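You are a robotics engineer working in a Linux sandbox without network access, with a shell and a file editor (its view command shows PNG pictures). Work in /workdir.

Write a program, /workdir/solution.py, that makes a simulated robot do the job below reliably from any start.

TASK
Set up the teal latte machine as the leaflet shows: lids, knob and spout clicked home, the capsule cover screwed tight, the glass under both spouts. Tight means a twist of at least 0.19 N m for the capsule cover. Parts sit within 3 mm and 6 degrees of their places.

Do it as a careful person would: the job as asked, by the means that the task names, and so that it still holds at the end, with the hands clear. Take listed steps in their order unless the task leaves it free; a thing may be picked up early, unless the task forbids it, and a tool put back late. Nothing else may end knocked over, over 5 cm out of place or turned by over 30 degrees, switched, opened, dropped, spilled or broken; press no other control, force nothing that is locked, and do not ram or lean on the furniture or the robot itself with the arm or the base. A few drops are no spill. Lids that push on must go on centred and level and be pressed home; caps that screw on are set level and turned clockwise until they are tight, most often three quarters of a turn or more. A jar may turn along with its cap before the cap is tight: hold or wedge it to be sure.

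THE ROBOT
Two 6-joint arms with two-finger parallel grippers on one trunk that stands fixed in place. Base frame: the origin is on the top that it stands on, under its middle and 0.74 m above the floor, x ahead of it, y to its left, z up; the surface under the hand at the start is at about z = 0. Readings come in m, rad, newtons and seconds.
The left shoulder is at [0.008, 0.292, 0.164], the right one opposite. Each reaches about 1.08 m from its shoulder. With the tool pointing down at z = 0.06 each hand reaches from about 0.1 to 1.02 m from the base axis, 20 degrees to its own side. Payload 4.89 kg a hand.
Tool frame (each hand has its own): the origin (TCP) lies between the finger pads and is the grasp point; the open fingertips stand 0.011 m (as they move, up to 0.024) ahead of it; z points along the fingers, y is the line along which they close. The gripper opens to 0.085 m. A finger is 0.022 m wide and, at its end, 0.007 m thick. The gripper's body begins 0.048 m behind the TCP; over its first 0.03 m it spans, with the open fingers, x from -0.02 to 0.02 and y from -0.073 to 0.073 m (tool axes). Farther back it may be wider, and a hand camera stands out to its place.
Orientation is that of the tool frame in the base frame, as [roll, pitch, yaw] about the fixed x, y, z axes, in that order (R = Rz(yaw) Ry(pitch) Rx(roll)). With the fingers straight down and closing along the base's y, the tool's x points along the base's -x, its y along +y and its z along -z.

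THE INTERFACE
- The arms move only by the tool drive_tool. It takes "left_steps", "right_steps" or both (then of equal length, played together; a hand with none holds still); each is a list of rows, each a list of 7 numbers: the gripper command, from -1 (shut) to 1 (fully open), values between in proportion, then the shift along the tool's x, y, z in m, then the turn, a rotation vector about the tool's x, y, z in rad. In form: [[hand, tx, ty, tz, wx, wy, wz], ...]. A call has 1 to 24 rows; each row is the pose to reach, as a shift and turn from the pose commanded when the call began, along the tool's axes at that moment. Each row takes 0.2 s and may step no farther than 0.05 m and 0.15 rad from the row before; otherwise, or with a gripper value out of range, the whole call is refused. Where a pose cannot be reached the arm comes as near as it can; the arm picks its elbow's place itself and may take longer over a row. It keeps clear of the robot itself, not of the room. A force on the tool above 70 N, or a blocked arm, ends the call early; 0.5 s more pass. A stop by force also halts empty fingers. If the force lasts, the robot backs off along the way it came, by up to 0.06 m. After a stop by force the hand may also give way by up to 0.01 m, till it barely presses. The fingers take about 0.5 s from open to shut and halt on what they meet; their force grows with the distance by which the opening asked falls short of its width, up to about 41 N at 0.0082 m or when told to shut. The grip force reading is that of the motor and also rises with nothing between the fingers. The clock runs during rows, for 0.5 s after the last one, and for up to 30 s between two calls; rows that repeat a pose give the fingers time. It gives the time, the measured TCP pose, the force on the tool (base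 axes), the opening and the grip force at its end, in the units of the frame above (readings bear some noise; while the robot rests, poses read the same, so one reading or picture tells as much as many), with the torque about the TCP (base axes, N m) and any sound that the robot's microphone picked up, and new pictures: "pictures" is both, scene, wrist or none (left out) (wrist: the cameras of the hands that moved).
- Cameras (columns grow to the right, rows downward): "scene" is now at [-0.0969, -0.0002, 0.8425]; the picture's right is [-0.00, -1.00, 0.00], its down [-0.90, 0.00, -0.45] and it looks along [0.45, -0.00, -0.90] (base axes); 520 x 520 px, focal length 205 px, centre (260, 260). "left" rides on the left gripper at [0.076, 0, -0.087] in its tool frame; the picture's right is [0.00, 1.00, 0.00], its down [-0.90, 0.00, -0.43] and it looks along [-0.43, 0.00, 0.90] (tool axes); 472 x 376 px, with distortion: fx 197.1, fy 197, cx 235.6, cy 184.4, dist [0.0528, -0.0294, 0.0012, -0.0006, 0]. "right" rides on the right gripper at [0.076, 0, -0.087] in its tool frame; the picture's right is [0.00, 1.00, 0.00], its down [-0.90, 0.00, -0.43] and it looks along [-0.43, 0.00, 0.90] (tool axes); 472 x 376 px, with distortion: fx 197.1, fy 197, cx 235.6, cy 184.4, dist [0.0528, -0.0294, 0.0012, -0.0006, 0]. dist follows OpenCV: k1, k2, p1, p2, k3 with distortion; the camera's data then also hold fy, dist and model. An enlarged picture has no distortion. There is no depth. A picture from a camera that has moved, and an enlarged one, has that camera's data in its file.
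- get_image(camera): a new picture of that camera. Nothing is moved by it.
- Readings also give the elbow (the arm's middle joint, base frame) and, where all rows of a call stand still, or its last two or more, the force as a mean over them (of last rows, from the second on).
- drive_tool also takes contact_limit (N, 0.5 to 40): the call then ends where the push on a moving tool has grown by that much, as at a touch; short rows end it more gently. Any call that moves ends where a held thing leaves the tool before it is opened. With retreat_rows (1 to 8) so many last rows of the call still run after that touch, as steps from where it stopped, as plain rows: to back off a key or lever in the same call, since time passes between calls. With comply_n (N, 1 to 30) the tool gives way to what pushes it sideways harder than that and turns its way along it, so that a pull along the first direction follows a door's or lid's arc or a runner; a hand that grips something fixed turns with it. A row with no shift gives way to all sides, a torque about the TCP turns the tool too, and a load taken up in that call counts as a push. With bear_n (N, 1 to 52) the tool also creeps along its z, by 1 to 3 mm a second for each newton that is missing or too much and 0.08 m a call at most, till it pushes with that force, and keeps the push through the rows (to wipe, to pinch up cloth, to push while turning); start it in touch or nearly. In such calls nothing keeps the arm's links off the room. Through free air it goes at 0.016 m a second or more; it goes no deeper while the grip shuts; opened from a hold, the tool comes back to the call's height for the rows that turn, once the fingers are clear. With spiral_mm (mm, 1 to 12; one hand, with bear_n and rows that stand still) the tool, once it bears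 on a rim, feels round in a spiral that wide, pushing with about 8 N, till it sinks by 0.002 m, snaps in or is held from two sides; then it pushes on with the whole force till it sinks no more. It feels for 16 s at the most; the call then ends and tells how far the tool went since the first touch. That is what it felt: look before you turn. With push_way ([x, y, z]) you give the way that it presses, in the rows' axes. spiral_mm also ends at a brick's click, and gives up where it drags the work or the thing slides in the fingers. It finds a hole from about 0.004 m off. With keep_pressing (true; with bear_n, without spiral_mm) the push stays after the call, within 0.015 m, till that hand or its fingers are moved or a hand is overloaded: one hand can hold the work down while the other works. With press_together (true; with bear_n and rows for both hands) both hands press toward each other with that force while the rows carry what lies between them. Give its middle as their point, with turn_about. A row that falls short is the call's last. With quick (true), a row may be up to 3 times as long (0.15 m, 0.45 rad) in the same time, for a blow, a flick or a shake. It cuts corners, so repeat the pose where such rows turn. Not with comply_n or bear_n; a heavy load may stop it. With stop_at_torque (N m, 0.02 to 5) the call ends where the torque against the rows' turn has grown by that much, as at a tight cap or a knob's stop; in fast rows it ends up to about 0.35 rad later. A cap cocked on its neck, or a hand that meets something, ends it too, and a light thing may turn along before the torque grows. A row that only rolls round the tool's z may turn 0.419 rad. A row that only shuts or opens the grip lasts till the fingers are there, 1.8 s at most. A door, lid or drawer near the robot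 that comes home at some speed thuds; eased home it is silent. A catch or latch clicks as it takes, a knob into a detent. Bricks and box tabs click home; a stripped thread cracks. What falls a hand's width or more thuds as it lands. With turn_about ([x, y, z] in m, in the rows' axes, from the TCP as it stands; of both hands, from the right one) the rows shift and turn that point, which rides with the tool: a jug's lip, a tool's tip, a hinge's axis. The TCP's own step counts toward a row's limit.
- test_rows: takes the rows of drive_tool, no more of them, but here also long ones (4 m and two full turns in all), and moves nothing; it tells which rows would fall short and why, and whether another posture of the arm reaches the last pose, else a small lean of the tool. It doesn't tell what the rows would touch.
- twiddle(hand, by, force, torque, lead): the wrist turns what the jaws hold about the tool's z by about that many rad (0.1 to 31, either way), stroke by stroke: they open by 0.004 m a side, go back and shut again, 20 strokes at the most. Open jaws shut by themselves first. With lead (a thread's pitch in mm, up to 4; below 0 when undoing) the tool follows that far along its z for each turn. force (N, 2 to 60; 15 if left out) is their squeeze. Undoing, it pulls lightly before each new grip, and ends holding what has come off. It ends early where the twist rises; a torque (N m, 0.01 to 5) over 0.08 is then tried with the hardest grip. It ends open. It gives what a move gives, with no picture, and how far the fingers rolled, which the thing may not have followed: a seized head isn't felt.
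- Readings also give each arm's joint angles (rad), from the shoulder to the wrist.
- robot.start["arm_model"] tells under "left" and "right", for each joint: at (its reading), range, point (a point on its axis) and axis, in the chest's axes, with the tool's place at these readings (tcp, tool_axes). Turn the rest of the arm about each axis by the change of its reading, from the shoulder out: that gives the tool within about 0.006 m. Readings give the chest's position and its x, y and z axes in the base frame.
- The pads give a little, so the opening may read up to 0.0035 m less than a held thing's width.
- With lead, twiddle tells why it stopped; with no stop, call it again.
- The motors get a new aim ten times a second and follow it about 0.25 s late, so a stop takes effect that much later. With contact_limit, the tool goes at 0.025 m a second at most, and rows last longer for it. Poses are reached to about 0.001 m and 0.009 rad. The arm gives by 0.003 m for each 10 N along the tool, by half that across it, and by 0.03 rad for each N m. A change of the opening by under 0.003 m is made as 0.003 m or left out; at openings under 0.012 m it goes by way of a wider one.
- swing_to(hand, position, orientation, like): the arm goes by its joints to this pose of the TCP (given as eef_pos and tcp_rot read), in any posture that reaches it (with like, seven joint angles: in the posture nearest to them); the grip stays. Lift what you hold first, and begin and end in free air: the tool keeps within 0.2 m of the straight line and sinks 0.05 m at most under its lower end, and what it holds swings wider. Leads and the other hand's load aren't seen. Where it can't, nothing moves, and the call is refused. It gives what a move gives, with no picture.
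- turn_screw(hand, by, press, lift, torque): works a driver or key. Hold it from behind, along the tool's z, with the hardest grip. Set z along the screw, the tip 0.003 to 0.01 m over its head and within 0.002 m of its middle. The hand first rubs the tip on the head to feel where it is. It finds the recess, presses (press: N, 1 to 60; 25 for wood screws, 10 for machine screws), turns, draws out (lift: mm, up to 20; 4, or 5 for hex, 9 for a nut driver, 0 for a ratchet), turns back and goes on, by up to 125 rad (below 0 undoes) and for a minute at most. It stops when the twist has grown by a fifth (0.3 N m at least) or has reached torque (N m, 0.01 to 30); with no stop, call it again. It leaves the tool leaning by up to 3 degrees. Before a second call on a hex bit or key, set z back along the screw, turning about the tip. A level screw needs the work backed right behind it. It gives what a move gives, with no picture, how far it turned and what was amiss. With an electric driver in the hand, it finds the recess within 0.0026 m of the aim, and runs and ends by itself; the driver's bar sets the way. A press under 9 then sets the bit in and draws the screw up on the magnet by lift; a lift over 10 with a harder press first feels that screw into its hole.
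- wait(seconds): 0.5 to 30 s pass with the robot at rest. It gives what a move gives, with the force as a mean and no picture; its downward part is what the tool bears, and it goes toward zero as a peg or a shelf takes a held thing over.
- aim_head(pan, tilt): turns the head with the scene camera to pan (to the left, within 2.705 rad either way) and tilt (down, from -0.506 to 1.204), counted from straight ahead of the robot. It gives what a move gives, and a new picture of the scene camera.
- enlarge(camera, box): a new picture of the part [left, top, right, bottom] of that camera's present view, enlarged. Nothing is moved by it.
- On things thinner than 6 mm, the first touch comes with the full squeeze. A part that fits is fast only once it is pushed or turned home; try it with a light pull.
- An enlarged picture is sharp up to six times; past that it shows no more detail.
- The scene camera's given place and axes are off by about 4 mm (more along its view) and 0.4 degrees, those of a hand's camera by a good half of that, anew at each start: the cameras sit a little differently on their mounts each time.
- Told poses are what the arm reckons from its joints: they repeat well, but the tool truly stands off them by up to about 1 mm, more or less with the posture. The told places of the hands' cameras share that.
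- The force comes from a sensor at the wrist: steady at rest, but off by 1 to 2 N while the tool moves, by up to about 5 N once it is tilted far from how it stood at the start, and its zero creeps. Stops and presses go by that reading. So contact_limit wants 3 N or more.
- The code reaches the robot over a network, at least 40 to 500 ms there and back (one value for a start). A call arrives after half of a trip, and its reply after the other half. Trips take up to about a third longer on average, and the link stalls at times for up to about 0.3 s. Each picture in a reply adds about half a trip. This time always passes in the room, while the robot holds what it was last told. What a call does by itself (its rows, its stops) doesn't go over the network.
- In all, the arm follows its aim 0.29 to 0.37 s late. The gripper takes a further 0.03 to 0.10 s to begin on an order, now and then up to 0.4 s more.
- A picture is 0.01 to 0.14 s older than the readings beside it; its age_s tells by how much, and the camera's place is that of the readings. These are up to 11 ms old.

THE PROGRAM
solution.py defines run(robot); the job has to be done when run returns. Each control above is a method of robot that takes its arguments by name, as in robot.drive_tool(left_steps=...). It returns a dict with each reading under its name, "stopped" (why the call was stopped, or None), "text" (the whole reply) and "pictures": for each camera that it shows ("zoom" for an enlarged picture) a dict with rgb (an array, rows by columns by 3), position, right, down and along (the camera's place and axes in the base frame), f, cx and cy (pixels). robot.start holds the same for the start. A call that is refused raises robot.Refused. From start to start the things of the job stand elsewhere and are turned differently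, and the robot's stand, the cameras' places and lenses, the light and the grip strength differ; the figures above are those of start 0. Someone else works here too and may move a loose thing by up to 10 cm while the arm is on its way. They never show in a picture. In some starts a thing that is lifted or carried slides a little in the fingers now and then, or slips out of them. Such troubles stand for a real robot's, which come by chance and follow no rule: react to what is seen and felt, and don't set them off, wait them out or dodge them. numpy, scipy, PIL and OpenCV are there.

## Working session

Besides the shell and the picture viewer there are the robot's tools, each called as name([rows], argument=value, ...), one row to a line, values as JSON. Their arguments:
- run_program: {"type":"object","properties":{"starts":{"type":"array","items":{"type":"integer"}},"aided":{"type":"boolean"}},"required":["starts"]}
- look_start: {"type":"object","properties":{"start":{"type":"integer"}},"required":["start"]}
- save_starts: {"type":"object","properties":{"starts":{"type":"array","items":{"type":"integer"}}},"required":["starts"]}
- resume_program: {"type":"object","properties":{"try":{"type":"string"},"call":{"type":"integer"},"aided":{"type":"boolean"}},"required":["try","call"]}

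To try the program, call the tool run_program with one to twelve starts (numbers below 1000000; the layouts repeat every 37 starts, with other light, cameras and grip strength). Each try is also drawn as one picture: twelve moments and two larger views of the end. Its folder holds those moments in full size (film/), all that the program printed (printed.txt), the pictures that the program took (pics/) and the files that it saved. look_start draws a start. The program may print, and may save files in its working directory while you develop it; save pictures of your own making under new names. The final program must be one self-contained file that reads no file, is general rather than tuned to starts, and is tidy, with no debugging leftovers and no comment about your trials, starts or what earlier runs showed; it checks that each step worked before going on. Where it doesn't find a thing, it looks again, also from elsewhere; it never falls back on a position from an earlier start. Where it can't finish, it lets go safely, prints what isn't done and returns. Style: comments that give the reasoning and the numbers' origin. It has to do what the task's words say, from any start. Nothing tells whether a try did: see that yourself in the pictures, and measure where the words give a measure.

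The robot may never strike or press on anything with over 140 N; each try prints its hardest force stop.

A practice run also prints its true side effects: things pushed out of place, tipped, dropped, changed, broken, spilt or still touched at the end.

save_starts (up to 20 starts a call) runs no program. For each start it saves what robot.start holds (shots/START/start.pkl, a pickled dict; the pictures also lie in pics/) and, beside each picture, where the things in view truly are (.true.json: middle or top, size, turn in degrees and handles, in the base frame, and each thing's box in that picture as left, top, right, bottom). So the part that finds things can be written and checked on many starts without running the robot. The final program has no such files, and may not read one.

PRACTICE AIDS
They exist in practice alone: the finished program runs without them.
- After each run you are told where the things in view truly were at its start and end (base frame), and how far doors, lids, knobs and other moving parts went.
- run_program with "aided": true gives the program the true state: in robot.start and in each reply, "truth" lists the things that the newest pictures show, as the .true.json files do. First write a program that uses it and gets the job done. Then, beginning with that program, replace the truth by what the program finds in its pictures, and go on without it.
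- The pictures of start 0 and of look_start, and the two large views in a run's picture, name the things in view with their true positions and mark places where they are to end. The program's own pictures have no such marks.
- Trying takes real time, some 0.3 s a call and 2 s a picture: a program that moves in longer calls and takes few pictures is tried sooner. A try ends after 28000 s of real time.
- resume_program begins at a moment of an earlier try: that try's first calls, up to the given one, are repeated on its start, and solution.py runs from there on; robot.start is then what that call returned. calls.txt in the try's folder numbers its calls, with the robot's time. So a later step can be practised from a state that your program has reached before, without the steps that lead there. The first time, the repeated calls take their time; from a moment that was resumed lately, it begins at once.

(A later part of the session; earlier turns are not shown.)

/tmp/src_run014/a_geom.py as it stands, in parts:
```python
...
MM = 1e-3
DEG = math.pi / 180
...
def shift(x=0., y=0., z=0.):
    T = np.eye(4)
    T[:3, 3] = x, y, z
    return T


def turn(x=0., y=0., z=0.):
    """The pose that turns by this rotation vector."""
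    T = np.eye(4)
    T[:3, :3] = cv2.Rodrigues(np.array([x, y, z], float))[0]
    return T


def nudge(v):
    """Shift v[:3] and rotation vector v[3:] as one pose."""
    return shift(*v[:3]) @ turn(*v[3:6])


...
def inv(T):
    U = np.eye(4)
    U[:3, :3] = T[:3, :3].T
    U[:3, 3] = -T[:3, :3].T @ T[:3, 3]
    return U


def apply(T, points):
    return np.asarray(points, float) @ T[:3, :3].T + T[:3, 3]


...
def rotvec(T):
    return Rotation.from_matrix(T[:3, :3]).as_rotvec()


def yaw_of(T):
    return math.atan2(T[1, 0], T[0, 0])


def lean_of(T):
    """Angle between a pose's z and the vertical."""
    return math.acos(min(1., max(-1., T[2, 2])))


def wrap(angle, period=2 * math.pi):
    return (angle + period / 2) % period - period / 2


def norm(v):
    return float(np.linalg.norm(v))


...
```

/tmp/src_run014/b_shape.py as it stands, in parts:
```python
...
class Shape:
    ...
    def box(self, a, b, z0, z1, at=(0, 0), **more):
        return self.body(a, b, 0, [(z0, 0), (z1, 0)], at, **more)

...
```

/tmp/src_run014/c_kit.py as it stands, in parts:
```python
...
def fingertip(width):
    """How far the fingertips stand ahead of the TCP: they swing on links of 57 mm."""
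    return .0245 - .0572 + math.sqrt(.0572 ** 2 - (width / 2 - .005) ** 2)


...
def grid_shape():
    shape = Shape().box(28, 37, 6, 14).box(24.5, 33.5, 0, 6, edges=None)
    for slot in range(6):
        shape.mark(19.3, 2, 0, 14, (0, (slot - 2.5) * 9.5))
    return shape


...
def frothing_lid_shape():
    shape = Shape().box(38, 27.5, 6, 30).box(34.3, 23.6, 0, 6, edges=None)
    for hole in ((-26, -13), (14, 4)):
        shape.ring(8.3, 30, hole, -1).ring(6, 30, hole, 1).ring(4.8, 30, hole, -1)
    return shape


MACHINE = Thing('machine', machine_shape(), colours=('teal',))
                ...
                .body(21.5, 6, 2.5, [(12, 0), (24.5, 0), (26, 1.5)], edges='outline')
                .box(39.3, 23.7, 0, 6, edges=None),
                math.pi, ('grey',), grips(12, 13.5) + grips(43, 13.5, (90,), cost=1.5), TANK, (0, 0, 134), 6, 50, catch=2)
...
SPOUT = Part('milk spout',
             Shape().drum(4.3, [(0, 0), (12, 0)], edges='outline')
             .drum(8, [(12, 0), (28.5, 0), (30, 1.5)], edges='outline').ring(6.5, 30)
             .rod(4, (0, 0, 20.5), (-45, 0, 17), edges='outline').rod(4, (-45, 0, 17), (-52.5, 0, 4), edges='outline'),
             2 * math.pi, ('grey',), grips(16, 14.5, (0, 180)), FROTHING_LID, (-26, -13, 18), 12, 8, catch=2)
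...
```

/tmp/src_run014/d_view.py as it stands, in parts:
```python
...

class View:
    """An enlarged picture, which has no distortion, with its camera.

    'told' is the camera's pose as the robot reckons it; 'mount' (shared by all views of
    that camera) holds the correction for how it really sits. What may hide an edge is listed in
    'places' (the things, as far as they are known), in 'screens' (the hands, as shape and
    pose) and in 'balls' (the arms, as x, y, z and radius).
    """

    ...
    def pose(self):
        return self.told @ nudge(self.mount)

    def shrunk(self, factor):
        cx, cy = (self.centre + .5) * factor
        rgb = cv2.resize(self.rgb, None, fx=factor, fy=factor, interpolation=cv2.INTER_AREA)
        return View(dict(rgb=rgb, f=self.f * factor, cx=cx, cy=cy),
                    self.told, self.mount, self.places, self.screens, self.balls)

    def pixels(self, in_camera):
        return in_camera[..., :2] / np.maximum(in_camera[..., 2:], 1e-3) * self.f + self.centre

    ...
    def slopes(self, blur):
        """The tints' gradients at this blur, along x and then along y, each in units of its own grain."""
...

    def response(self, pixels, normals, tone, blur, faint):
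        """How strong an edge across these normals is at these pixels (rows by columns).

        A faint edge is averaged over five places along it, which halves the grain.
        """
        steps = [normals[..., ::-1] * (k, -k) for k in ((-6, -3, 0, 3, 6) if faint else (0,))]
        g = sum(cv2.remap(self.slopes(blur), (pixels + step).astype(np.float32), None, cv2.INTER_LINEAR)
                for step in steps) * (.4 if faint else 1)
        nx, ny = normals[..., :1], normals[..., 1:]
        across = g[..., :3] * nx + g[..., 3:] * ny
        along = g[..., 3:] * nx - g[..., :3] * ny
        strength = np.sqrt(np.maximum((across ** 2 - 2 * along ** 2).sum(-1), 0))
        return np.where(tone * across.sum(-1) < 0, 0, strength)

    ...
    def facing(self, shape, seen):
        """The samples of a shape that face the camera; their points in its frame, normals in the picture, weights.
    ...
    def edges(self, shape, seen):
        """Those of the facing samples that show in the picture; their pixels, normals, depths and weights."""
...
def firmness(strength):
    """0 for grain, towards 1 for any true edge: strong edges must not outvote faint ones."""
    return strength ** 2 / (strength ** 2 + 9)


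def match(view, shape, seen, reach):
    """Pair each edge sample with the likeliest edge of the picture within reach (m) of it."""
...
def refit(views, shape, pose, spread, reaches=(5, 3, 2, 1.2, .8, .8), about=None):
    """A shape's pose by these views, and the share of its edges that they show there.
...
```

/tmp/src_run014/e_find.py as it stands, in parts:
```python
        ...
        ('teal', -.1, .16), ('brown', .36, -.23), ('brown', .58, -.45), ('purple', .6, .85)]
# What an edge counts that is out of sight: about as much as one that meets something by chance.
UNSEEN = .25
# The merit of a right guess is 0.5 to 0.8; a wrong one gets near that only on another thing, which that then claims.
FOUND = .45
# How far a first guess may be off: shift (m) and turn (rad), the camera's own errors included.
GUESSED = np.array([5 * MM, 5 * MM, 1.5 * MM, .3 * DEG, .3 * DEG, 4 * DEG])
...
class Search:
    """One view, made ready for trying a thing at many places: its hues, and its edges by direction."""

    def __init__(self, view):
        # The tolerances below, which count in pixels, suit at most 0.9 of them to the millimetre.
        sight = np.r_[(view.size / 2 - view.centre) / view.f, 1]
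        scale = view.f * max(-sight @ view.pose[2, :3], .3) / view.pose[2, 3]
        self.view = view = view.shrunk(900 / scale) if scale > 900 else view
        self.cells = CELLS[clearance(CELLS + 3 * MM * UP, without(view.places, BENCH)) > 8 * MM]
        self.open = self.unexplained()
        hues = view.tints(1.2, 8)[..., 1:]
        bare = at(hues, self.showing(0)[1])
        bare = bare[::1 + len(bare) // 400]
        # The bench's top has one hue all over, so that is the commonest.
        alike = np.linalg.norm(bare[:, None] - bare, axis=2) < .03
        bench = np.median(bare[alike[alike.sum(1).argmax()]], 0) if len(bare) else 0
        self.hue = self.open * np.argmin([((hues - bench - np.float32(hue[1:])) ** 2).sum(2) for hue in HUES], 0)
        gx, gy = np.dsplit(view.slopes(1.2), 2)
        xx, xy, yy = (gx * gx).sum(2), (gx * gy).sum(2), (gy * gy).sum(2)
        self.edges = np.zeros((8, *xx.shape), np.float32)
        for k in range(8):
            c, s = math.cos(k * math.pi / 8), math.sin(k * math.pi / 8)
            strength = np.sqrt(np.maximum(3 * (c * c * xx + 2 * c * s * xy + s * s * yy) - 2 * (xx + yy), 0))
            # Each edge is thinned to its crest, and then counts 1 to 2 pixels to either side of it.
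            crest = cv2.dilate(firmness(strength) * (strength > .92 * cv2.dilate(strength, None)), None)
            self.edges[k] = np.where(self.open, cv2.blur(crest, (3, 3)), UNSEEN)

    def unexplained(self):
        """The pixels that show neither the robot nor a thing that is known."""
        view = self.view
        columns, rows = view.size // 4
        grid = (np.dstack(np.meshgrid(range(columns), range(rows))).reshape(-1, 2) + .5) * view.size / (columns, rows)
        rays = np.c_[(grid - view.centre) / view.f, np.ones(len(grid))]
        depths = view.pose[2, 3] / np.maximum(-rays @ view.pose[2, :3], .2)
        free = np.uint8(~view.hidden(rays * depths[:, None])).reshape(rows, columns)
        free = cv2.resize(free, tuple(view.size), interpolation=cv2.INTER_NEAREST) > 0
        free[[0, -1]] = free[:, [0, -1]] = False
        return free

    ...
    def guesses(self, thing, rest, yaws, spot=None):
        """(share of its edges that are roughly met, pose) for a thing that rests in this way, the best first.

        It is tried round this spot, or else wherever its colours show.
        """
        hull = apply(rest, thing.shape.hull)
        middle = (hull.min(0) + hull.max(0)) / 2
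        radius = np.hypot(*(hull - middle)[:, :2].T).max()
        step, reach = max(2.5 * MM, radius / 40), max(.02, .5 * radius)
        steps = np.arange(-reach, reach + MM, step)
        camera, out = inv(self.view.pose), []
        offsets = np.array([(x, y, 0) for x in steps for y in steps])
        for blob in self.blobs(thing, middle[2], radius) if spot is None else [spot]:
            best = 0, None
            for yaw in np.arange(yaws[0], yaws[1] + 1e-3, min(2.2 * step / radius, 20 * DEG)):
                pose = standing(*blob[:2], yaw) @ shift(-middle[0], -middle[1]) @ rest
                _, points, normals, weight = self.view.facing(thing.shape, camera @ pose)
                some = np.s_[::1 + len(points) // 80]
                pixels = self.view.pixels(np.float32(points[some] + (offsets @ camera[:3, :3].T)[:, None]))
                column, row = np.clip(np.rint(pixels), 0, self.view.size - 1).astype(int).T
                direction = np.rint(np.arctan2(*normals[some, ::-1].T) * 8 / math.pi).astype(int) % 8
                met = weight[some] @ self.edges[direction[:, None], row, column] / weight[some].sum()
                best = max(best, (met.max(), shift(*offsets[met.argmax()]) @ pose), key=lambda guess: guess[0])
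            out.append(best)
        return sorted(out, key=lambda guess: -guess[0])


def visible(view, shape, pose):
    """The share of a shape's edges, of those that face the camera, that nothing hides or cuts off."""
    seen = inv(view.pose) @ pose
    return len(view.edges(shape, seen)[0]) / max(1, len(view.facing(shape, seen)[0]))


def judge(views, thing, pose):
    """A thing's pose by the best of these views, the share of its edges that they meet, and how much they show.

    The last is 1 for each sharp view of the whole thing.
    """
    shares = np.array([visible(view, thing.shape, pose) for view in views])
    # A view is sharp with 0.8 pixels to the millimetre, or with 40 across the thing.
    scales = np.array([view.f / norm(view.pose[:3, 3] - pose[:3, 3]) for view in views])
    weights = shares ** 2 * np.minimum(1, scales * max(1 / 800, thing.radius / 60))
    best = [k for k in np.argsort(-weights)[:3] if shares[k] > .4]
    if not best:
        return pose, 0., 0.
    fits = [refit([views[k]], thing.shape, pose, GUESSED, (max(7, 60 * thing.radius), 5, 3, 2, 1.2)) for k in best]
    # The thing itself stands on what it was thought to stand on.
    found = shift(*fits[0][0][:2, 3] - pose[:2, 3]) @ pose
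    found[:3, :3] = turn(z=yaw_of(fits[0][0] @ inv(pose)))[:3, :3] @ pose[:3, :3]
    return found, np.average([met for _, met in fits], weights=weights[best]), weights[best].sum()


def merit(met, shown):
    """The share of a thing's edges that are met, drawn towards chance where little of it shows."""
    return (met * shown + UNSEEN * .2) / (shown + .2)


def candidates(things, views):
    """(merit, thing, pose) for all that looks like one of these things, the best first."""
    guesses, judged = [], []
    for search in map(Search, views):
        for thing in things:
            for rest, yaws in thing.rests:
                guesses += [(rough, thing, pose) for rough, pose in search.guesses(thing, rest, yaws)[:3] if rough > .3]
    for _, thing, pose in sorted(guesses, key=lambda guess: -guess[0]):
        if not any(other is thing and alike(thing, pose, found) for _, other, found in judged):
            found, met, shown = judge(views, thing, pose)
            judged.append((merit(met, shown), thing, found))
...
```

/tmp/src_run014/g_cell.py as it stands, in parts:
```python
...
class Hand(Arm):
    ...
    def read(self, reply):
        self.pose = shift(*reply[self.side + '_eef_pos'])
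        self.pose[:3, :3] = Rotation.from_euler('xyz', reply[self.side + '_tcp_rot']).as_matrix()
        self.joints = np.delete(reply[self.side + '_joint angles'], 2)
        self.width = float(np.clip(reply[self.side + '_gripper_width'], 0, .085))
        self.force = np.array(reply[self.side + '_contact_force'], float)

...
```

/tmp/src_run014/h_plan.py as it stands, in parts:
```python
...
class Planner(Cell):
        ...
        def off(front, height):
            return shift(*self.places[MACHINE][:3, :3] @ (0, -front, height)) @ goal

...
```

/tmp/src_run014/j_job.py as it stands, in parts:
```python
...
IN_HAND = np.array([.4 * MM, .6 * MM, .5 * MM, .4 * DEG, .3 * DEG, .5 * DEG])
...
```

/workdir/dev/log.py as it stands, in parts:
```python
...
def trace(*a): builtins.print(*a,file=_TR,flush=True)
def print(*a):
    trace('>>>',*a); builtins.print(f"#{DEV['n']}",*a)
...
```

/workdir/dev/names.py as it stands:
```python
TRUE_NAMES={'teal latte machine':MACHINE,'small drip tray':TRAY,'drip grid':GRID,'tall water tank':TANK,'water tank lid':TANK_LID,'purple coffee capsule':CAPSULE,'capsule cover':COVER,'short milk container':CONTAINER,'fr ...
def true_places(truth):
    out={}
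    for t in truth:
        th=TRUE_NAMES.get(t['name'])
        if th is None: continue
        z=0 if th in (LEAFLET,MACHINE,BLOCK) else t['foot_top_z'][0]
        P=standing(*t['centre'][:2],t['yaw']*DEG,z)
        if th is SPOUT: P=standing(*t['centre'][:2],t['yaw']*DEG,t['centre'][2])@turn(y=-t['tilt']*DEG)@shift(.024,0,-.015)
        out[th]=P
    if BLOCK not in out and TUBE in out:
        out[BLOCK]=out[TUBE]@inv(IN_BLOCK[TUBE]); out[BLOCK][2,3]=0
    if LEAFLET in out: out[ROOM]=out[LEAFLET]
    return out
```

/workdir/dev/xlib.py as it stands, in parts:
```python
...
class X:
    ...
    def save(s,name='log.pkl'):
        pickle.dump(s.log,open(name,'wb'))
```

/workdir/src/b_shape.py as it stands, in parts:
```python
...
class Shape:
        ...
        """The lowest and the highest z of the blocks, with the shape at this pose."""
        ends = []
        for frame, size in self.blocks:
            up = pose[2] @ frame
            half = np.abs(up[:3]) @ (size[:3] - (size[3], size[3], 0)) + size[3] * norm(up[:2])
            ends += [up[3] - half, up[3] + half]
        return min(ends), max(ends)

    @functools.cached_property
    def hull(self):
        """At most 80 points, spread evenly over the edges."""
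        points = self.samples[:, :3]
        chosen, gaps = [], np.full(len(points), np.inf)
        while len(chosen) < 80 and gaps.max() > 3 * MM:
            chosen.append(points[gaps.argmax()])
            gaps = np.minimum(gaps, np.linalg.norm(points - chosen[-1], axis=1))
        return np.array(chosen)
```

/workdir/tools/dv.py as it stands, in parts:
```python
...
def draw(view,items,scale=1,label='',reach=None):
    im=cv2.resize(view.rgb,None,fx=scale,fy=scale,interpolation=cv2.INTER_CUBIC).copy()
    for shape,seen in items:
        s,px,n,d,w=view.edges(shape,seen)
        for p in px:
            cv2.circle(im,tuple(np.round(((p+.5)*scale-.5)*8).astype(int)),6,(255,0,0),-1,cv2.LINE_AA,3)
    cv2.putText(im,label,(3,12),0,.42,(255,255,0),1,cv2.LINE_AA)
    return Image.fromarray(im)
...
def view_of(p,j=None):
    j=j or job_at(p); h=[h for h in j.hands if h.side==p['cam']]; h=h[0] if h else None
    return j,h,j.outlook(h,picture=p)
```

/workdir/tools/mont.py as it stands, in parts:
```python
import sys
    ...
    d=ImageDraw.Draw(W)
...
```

View /workdir/pics/m.png

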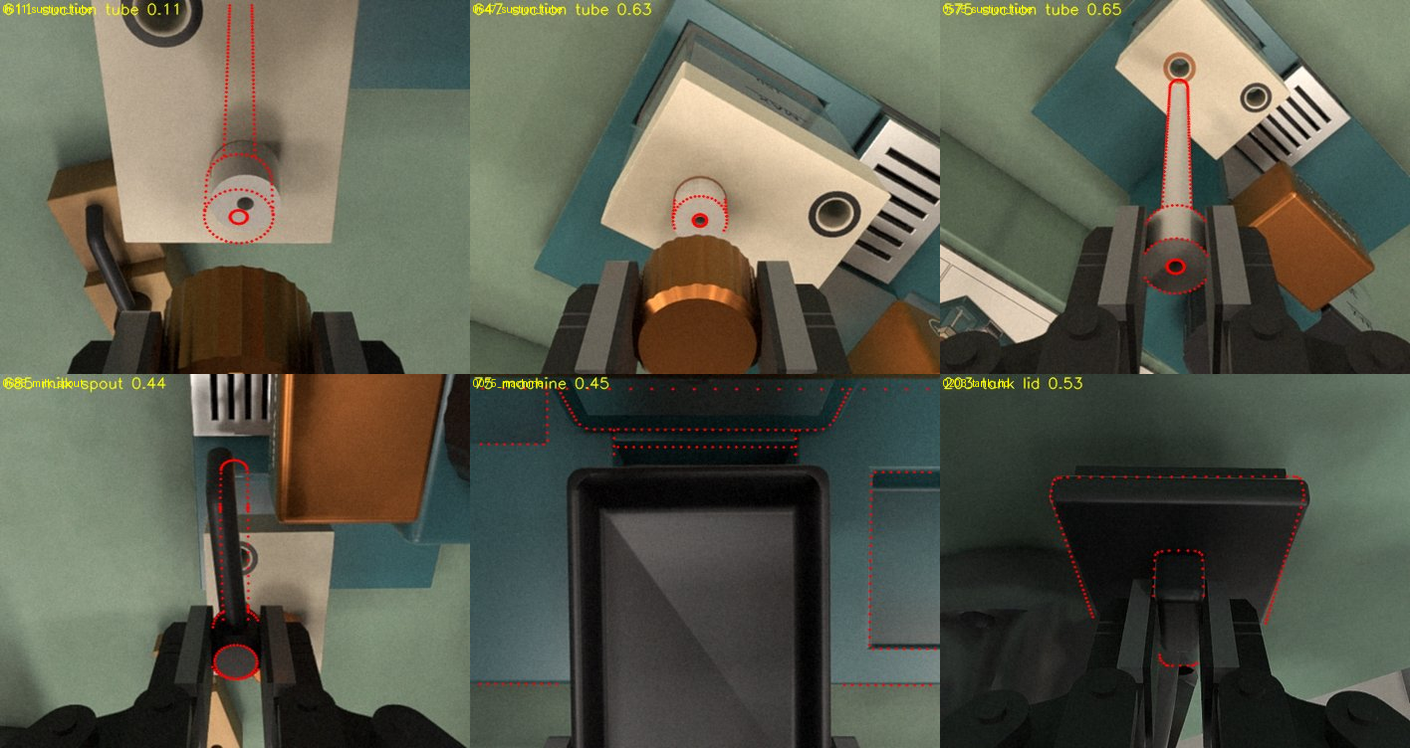

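```bash
mkdir -p /workdir/data; cd /workdir; cat > dev/cases.py <<'E'
# collect fit cases (picture + state + stage + thing) from logs
import re,pickle,glob,sys
out=[]
for d in sorted(glob.glob('/workdir/runs/%s*'%sys.argv[1])):
    L={p['n']:p for p in pickle.load(open(d+'/log.pkl','rb'))}
    seen={}
    for l in open(d+'/trace.txt'):
        m=re.match(r'\s+#(\d+) (measure|measure_load|measure_seat|check) (.*) met ([\d.]+)',l)
        if not m or m[3].endswith('socket') or int(m[1]) not in L: continue
        k=(m[2],m[3]); seen[k]=seen.get(k,0)+1
        if seen[k]>(7 if m[3]=='drip grid' else 4): continue
        out.append(dict(L[int(m[1])],run=d[-11:],what=m[2],name=m[3],met=float(m[4])))
pickle.dump(out,open('/workdir/data/cases%s.pkl'%sys.argv[1],'wb')); print(len(out))
E
python3 dev/cases.py 014; python3 dev/cases.py 013; ls -la data; python3 - <<'E'
exec(open('tools/dv.py').read())
C=pickle.load(open('data/cases014.pkl','rb'))
ims=[]
for name in ('drip grid','tank lid','frothing lid','drip tray','capsule','capsule cover'):
    c=[c for c in C if c['name']==name and c['what']=='measure_load' and c['met']>.7]
    c.sort(key=lambda c:-cv2.imdecode(c['rgb'],1).mean())
    for p in c[:2]:
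        p=dict(p,rgb=cv2.imdecode(p['rgb'],cv2.IMREAD_UNCHANGED)); j,h,v=view_of(p)
        ims.append(draw(v,[(h.load[0].shape,inv(v.pose)@h.load_pose)],1,f"{p['run']} {p['n']}"))
for i,im in enumerate(ims): im.save(f'/tmp/i{i:02d}.png')
E
python3 tools/mont.py 4 400 /tmp/i0?.png /tmp/i1[01].png
```

```text
894
410
total 304860
drwxr-xr-x  2 agent agent      4096 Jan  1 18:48 .
drwxr-xr-x 10 agent agent      4096 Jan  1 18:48 ..
-rw-r--r--  1 agent agent  97369982 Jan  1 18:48 cases013.pkl
-rw-r--r--  1 agent agent 214795287 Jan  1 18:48 cases014.pkl
```

View /workdir/pics/m.png

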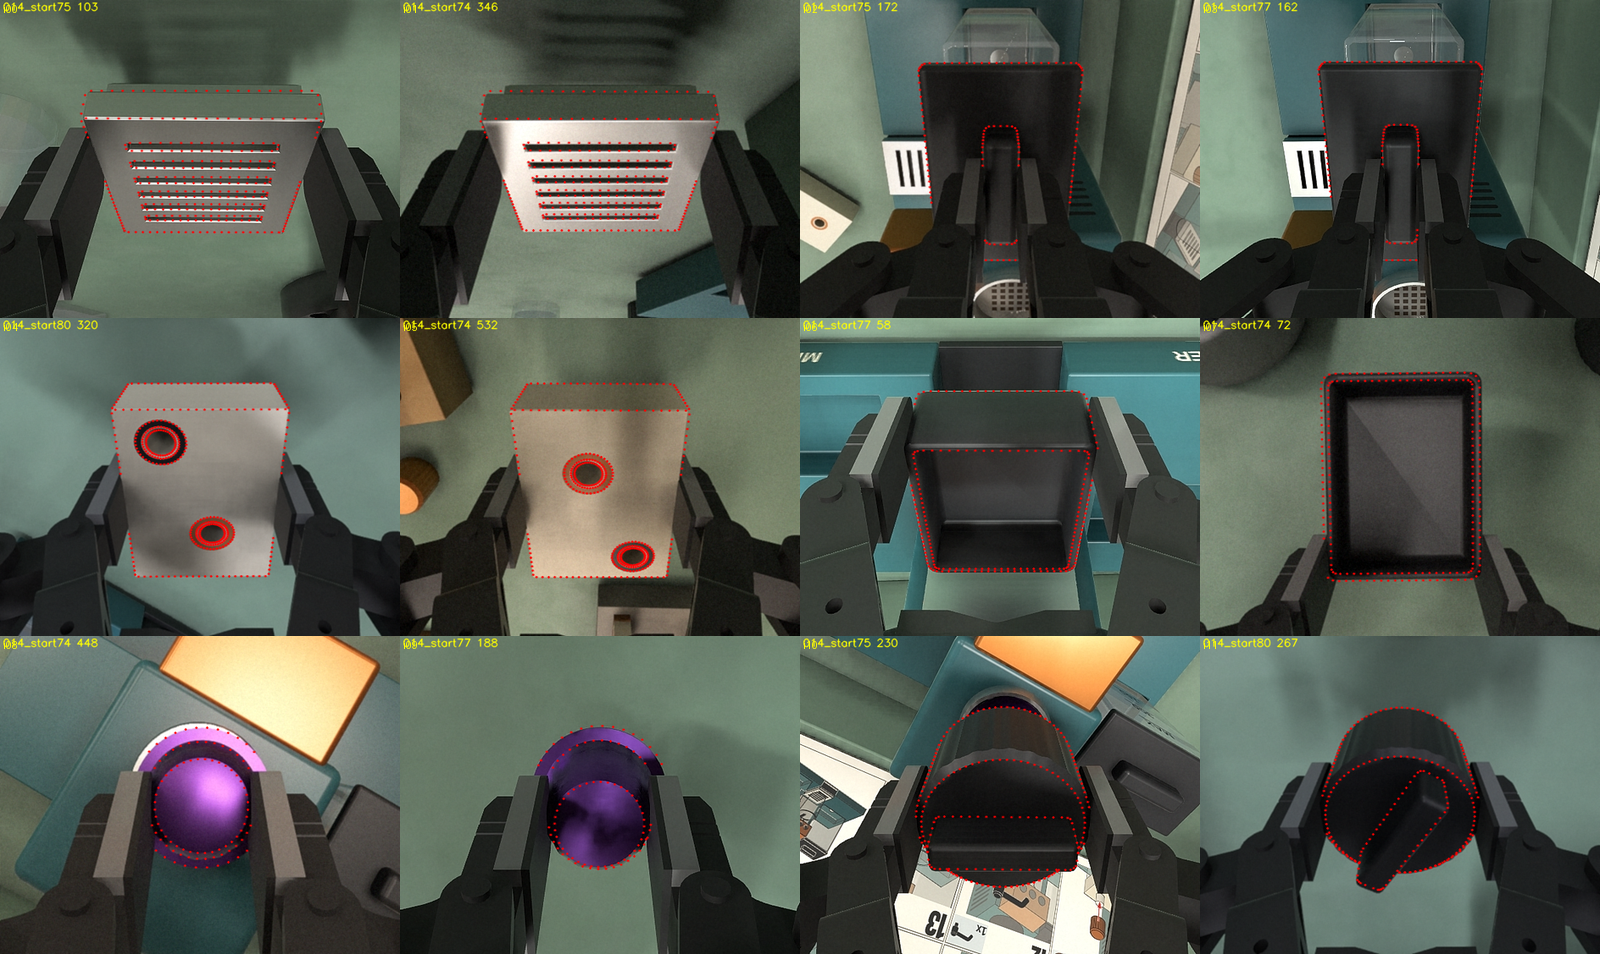

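```bash
cd /workdir; python3 - <<'E'
import re
s=open('src/d_view.py').read()
s=s.replace('''    def response(self, pixels''','''    @functools.cached_property
    def crests(self):
        """For each of eight directions, how firm an edge across it lies within a pixel or two."""
        gx, gy = np.dsplit(self.slopes(1.2), 2)
        xx, xy, yy = (gx * gx).sum(2), (gx * gy).sum(2), (gy * gy).sum(2)
        out = np.zeros((8, *xx.shape), np.float32)
        for k in range(8):
            c, s = math.cos(k * math.pi / 8), math.sin(k * math.pi / 8)
            strength = np.sqrt(np.maximum(3 * (c * c * xx + 2 * c * s * xy + s * s * yy) - 2 * (xx + yy), 0))
            crest = firmness(strength) * (strength > .92 * cv2.dilate(strength, None))
            out[k] = cv2.blur(cv2.dilate(crest, None), (3, 3))
        out[:, [0, -1]] = out[:, :, [0, -1]] = UNSEEN
        return out

    def roughly_met(self, in_camera, normals, weight):
        """The share of these edge samples that lie on a crest, for each row of their points in the camera's frame."""
        column, row = np.clip(np.rint(self.pixels(np.float32(in_camera))), 0, self.size - 1).astype(int).T
        direction = np.rint(np.arctan2(normals[:, 1], normals[:, 0]) * 8 / math.pi).astype(int) % 8
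        return weight @ self.crests[direction[:, None], row, column] / weight.sum()

    def response(self, pixels''')
s=s.replace('''class View:''','''# What an edge counts that is out of sight: about as much as one that meets something by chance.
UNSEEN = .25


class View:''')
s+='''

def visible(view, shape, pose):
    """The share of a shape's edges, of those that face the camera, that nothing hides or cuts off."""
    seen = inv(view.pose) @ pose
    return len(view.edges(shape, seen)[0]) / max(1, len(view.facing(shape, seen)[0]))


def hunt(view, shape, pose, spread, about):
    """The few shifts and turns, of thousands within this spread, that bring most of a shape's edges together."""
    s, _, normals, depth, weight = view.edges(shape, inv(view.pose) @ pose)
    if len(s) < 8:
        return []
    some = np.s_[::1 + len(s) // 100]
    points, seen = apply(inv(about) @ pose, s[some, :3]), inv(view.pose) @ about
    chance, best = np.random.default_rng(0), np.zeros((1, 6))
    # Each round scatters less widely round the best of the last, and looks at a finer picture (pixels to the mm).
    for scatter, fineness, kept in ((1, .7, 16), (.3, 1, 10), (.12, 1.6, 4)):
        coarse = view.shrunk(min(1., fineness / MM * np.median(depth) / view.f))
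        tries = np.vstack([best, (best[:, None] + chance.normal(0, scatter, (len(best), 3000 // len(best), 6))).reshape(-1, 6)])
        steps = tries * spread
        moved = points @ Rotation.from_rotvec(-steps[:, 3:]).as_matrix() + steps[:, None, :3]
        merits = coarse.roughly_met(apply(seen, moved), normals[some], weight[some]) - .003 * (tries ** 2).sum(1)
        chosen = []
        for _ in range(kept):
            chosen.append(merits.argmax())
            merits[((moved[:, ::5] - moved[chosen[-1], ::5]) ** 2).sum(2).mean(1) < (2 * MM) ** 2] = -1
        best = tries[chosen]
    return best * spread


def seek(view, shape, pose, near, far, about=None):
    """A shape's pose by a sharp view, and the share of its edges met.

    It is expected within the spread 'near' of this pose, but may lie anywhere within 'far'. A plain fit would
    then settle on a neighbouring edge, such as the grid's next slot or a shadow's rim.
    """
    about = pose if about is None else about
    shown = max(visible(view, shape, pose), .1)

    def worth(found, met):
        """Nothing is gained by hiding edges, and of two fits that are alike the nearer is the likelier."""
        stray = np.linalg.norm(apply(found, shape.hull) - apply(pose, shape.hull), axis=1).mean()
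        return UNSEEN + (met - UNSEEN) * min(1., visible(view, shape, found) / shown) - 5 * stray

    plain = refit([view], shape, pose, near, (2.5, 1.5, 1, .8, .8), about)
    rivals = [refit([view], shape, about @ nudge(x) @ inv(about) @ pose, np.maximum(near, far / 3), (1.5, 1, .8, .8),
                    about @ nudge(x)) for x in hunt(view, shape, pose, far, about)]
    return max([plain] + rivals, key=lambda result: worth(*result) + .04 * (result is plain))
'''
open('src/d_view.py','w').write(s)
s=open('src/e_find.py').read()
s=s.replace('''# What an edge counts that is out of sight: about as much as one that meets something by chance.
UNSEEN = .25
''','')
a=s.index("        gx, gy = np.dsplit(view.slopes(1.2), 2)"); b=s.index("    def unexplained")
s=s[:a]+"        view.crests[:, ~self.open] = UNSEEN\n\n"+s[b:]
s=s.replace("view.shrunk(900 / scale) if scale > 900 else view","view.shrunk(min(1., 900 / scale))")
s=s.replace("its hues, and its edges by direction","its hues, and its edges where nothing known shows")
a=s.index("                pixels = self.view.pixels(np.float32"); b=s.index("                best = max(best")
s=s[:a]+"                met = self.view.roughly_met(points[some] + (offsets @ camera[:3, :3].T)[:, None], normals[some], weight[some])\n"+s[b:]
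a=s.index("def visible("); b=s.index("def judge(")
s=s[:a]+s[b:]
open('src/e_find.py','w').write(s)
s=open('src/c_kit.py').read()
s=s.replace(".box(24.5, 33.5, 0, 6, edges=None)",".box(24.5, 33.5, 0, 6, edges='outline')").replace(".box(34.3, 23.6, 0, 6, edges=None)",".box(34.3, 23.6, 0, 6, edges='outline')").replace(".box(39.3, 23.7, 0, 6, edges=None)",".box(39.3, 23.7, 0, 6, edges='outline')")
open('src/c_kit.py','w').write(s)
E
cat > dev/t30.py <<'E'
exec(open('/workdir/tools/dv.py').read())
import time
def cases(which=('014',)):
    for w in which:
        for p in pickle.load(open(f'/workdir/data/cases{w}.pkl','rb')): yield p
def decode(p): return dict(p,rgb=cv2.imdecode(p['rgb'],cv2.IMREAD_UNCHANGED))
NAME={v.name:k for k,v in TRUE_NAMES.items()}
def err(p,thing,T):
    t=p['truth'][NAME[thing.name]]
    c=(-.024,0,.015) if thing is SPOUT else (0,0,t['size'][2]/2 if thing is not MACHINE else .092)
    return np.r_[(apply(T,c)-t['centre'])*1e3, wrap(yaw_of(T)-t['yaw']*DEG,math.pi if thing.period else 1e-9)/DEG, lean_of(T)/DEG-t['tilt']]
def pads_of(h):
    pads=h.pose@shift(z=fingertip(h.width)-7*MM); pads[:3,:3]=turn(z=math.atan2(-pads[0,1],pads[1,1]))[:3,:3]; return pads
E
cat > dev/t31.py <<'E'
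exec(open('/workdir/dev/t30.py').read())
ims=[]
for p in cases():
    if p['what']=='measure_load' and (p['run'][-2:],p['n']) in (('75',103),('74',346),('78',203),('81',165),('81',173),('81',189),('74',685),('81',437),('74',575),('79',248),('83',320),('84',365)):
        p=decode(p); j,h,v=view_of(p); part=h.load[0]
        far=np.array([4*MM,.6*MM,5*MM,.6*DEG,5*DEG,(4 if part is SPOUT else .6)*DEG])
        t0=time.time(); T,met=seek(v,part.shape,h.load_pose,IN_HAND,far,pads_of(h))
        print(p['run'],p['n'],part.name,'old',p['met'],'new %.2f'%met,'moved',(T-h.load_pose)[:3,3]*1e3,rotvec(inv(h.load_pose)@T)/DEG,'err',err(p,part,T),'%.2fs'%(time.time()-t0))
        ims.append(draw(v,[(part.shape,inv(v.pose)@T)],1,f"{p['run']} {p['n']} {met:.2f}"))
for i,im in enumerate(ims): im.save(f'/tmp/i{i:02d}.png')
E
python3 dev/t31.py; python3 tools/mont.py 4 400 /tmp/i0?.png /tmp/i1[01].png
```

```text
014_start74 346 drip grid old 0.84 new 0.81 moved [-0.02 -0.24  0.35] [ 0.08 -0.16 -0.01] err [0.1  0.53 0.76 0.46 0.46] 0.21s
014_start74 575 suction tube old 0.65 new 0.60 moved [-0.13  0.14  0.12] [0.03 0.04 0.  ] err [ 0.25  0.35  0.69 -0.    0.39] 0.21s
014_start74 685 milk spout old 0.44 new 0.77 moved [ 0.32 -0.48 -2.11] [0.41 4.19 4.13] err [ 0.91 -0.6  -1.16 -0.16  2.96] 0.18s
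014_start75 103 drip grid old 0.83 new 0.80 moved [-0.23  0.21  0.41] [ 0.01 -0.13 -0.26] err [ 0.07  1.56 -0.14  0.18 -0.29] 0.19s
014_start78 203 tank lid old 0.53 new 0.67 moved [-0.2  -0.97 -0.44] [ 0.44  4.57 -0.47] err [ 0.16 -0.84  0.07 -0.25  0.12] 0.17s
014_start79 248 milk container old 0.66 new 0.65 moved [ 3.05 -0.03  0.45] [0.02 1.81 0.27] err [ 2.48  0.36  0.75 -0.05  1.73] 0.21s
014_start81 165 drip grid old 0.57 new 0.79 moved [-1.42 -0.03 -2.5 ] [-5.76  0.1   0.26] err [ 0.86  0.57  0.68  0.26 -0.31] 0.21s
014_start81 173 drip grid old 0.84 new 0.66 moved [ 0.05 -0.06 -0.02] [-0.12  0.03 -0.05] err [ 1.98 -0.04  2.09 -0.57 -4.93] 0.20s
014_start81 189 drip grid old 0.73 new 0.62 moved [ 0.03 -0.13 -0.04] [-0.15  0.01 -0.05] err [ 1.92 -0.26  2.8  -0.48 -3.57] 0.20s
014_start81 437 suction tube old 0.38 new 0.48 moved [ 1.56  5.05 -2.44] [-0.45  2.15 -0.93] err [ 2.9  -1.6  -2.1  -0.   -1.65] 0.19s
014_start83 320 suction tube old 0.81 new 0.73 moved [0.17 0.06 0.04] [-0.03  0.1  -0.  ] err [-0.25 -0.37 -0.91  0.    0.35] 0.19s
014_start84 365 milk spout old 0.83 new 0.78 moved [ 0.15 -0.01 -0.04] [ 0.02 -0.   -0.03] err [-0.49 -0.92 -1.   -1.19 -0.84] 0.17s
```

View /workdir/pics/m.png

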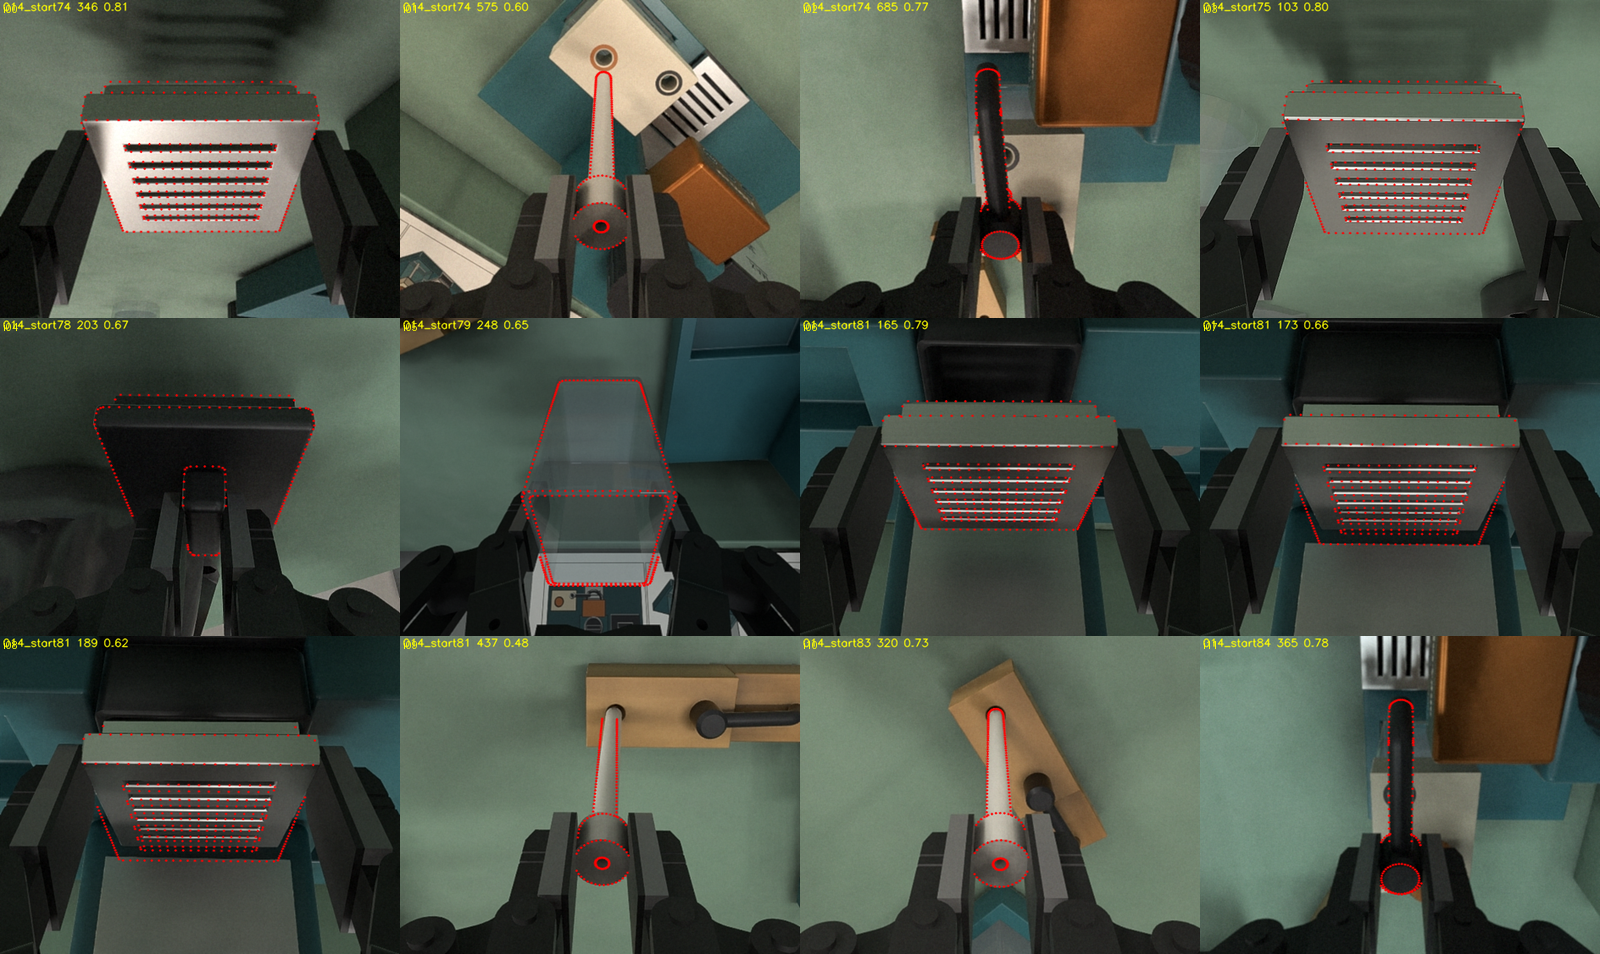

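```bash
cd /workdir; grep -v "review.*[0-9] $" runs/014_start81/trace.txt | sed -n '/== take suction tube/,$p' | cut -c1-200 | head -8;  grep -v "review.*[0-9] $" runs/014_start81/trace.txt | sed -n '/== take drip grid/,/== take water/p' | cut -c1-200; R=runs/014_start81/fits; python3 tools/mont.py 3 470 $R/0103* $R/043[03]_suc* $R/0437* $R/0205* $R/0202*
```

```text
#423 t=882 == take suction tube [right cost 1.4 tilt 0 w 16]
    #427 measure suction tube met 0.56 moved [ 0.21  0.24 -0.  ] [ 0.04 -0.23 -0.03] vs truth [ 0.9  -5.27 -0.  ] 0.0
    #430 measure suction tube met 0.56 moved [-0.09 -0.02  0.04] [ 0.06  0.02 -0.04] vs truth [ 0.81 -5.29  0.03] -0.0
    #437 measure_load suction tube met 0.38 moved [0.05 0.17 0.07] [-0.01  0.01  0.  ] vs truth [ 1.45 -5.    0.92] -0.0
>>> Trouble: the suction tube does not sit in the fingers as it was taken.
#437 t=911 == back_off
#441 t=916 == put suction tube [right cost 1.4 tilt 0 w 16]
    #443 measure_load suction tube met 0.37 moved [-0.26  0.37  0.16] [-0.01  0.07  0.  ] vs truth [ 2.69 -1.21  0.1 ] 0.0
#147 t=318 == take drip grid [right cost 3.2 tilt 26 w 56]
    #152 measure drip grid met 0.92 moved [-0.76 -0.41  0.66] [0.05 0.01 0.07] vs truth [-0.66 -0.42 -0.68] 0.0
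    #155 measure drip grid met 0.87 moved [0.3  0.6  0.39] [ 0.04  0.01 -0.03] vs truth [-0.36  0.17 -0.3 ] -0.0
    #162 measure_load drip grid met 0.85 moved [ 0.16 -0.18  0.04] [ 0.06  0.07 -0.05] vs truth [-0.07  0.24 -0.46] 0.1
#162 t=355 == put drip grid [right cost 3.2 tilt 26 w 56]
    #165 measure_load drip grid met 0.57 moved [ 3.91  0.1  -2.82] [-1.32  0.09 -0.08] vs truth [5.5  0.65 4.39] -0.1
    #166 measure_seat drip tray met 0.65 moved [-0.59  0.25 -0.05] [ 0.01  0.01 -0.22] vs truth [-0.96  0.13  0.69] 0.3
    #166 measure_seat drip tray socket met 0.80 moved [-0.05 -0.09  0.  ] [-0.    0.   -0.01] vs truth [-1.01  0.04  0.69] 0.3
    #172 t=381 drive_tool right p=[277.8 -21.3  61.4] F=[-0.3  0.9  1. ] M=[-0.07 -0.02 -0.07] w=56.1 ff=34.9 stopped in row 6 (right hand): TOUCH
    #173 measure_load drip grid met 0.84 moved [ 18.08   0.76 -13.14] [-0.01  0.03 -0.02] vs truth [20.01  0.78 -8.03] -0.5
    #180 t=395 drive_tool right p=[278.7 -20.6  61.3] F=[-0.5  0.8  1. ] M=[-0.07 -0.04 -0.07] w=56.1 ff=35.2 stopped in row 7 (right hand): TOUCH
    #181 measure_load drip grid met 0.66 moved [ 0.17 -0.01  0.22] [-0.53  0.04 -0.02] vs truth [ 1.99 -0.35  6.13] -0.6
    #188 t=409 drive_tool right p=[278.3 -21.3  61.7] F=[0.3 0.4 0.9] M=[-0.09  0.03 -0.08] w=56.1 ff=34.7 stopped in row 7 (right hand): TOUCH
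    #189 measure_load drip grid met 0.73 moved [ 19.11   0.76 -10.05] [-0.29  0.01 -0.01] vs truth [20.97  0.58 -4.2 ] -0.4
    #193 t=417 drive_tool right p=[276.6 -20.1  61.6] F=[-0.4  0.6  1.2] M=[-0.05 -0.01 -0.07] w=56.1 ff=35.2 stopped in row 6 (right hand): TOUCH
    #194 measure_load drip grid met 0.75 moved [ 9.93  0.36 -5.93] [-1.07 -0.01  0.01] vs truth [11.4   0.03 -0.43] -0.7
    #201 t=431 drive_tool right p=[277.1 -19.7  61.5] F=[0.1 0.9 1.3] M=[-0.12  0.04 -0.09] w=56.1 ff=34.7 stopped in row 7 (right hand): TOUCH
    #202 measure_load drip grid met 0.75 moved [12.62  0.41 -6.59] [-0.55 -0.04  0.02] vs truth [15.01  0.28 -1.9 ] 0.1
    drip grid: load - goal [10.27  1.05  0.24] F=[0.1 0.9 1.3]
#204 t=437 == finish right drip grid 
    #205 check drip grid met 0.59 moved [-1.23  0.72 -0.23] [ 1.21  0.7  -0.15] vs truth [ 0.8  -0.16  0.46] 0.2
#210 t=437 == take water tank [left cost 1.3 tilt 0 w 54]
```

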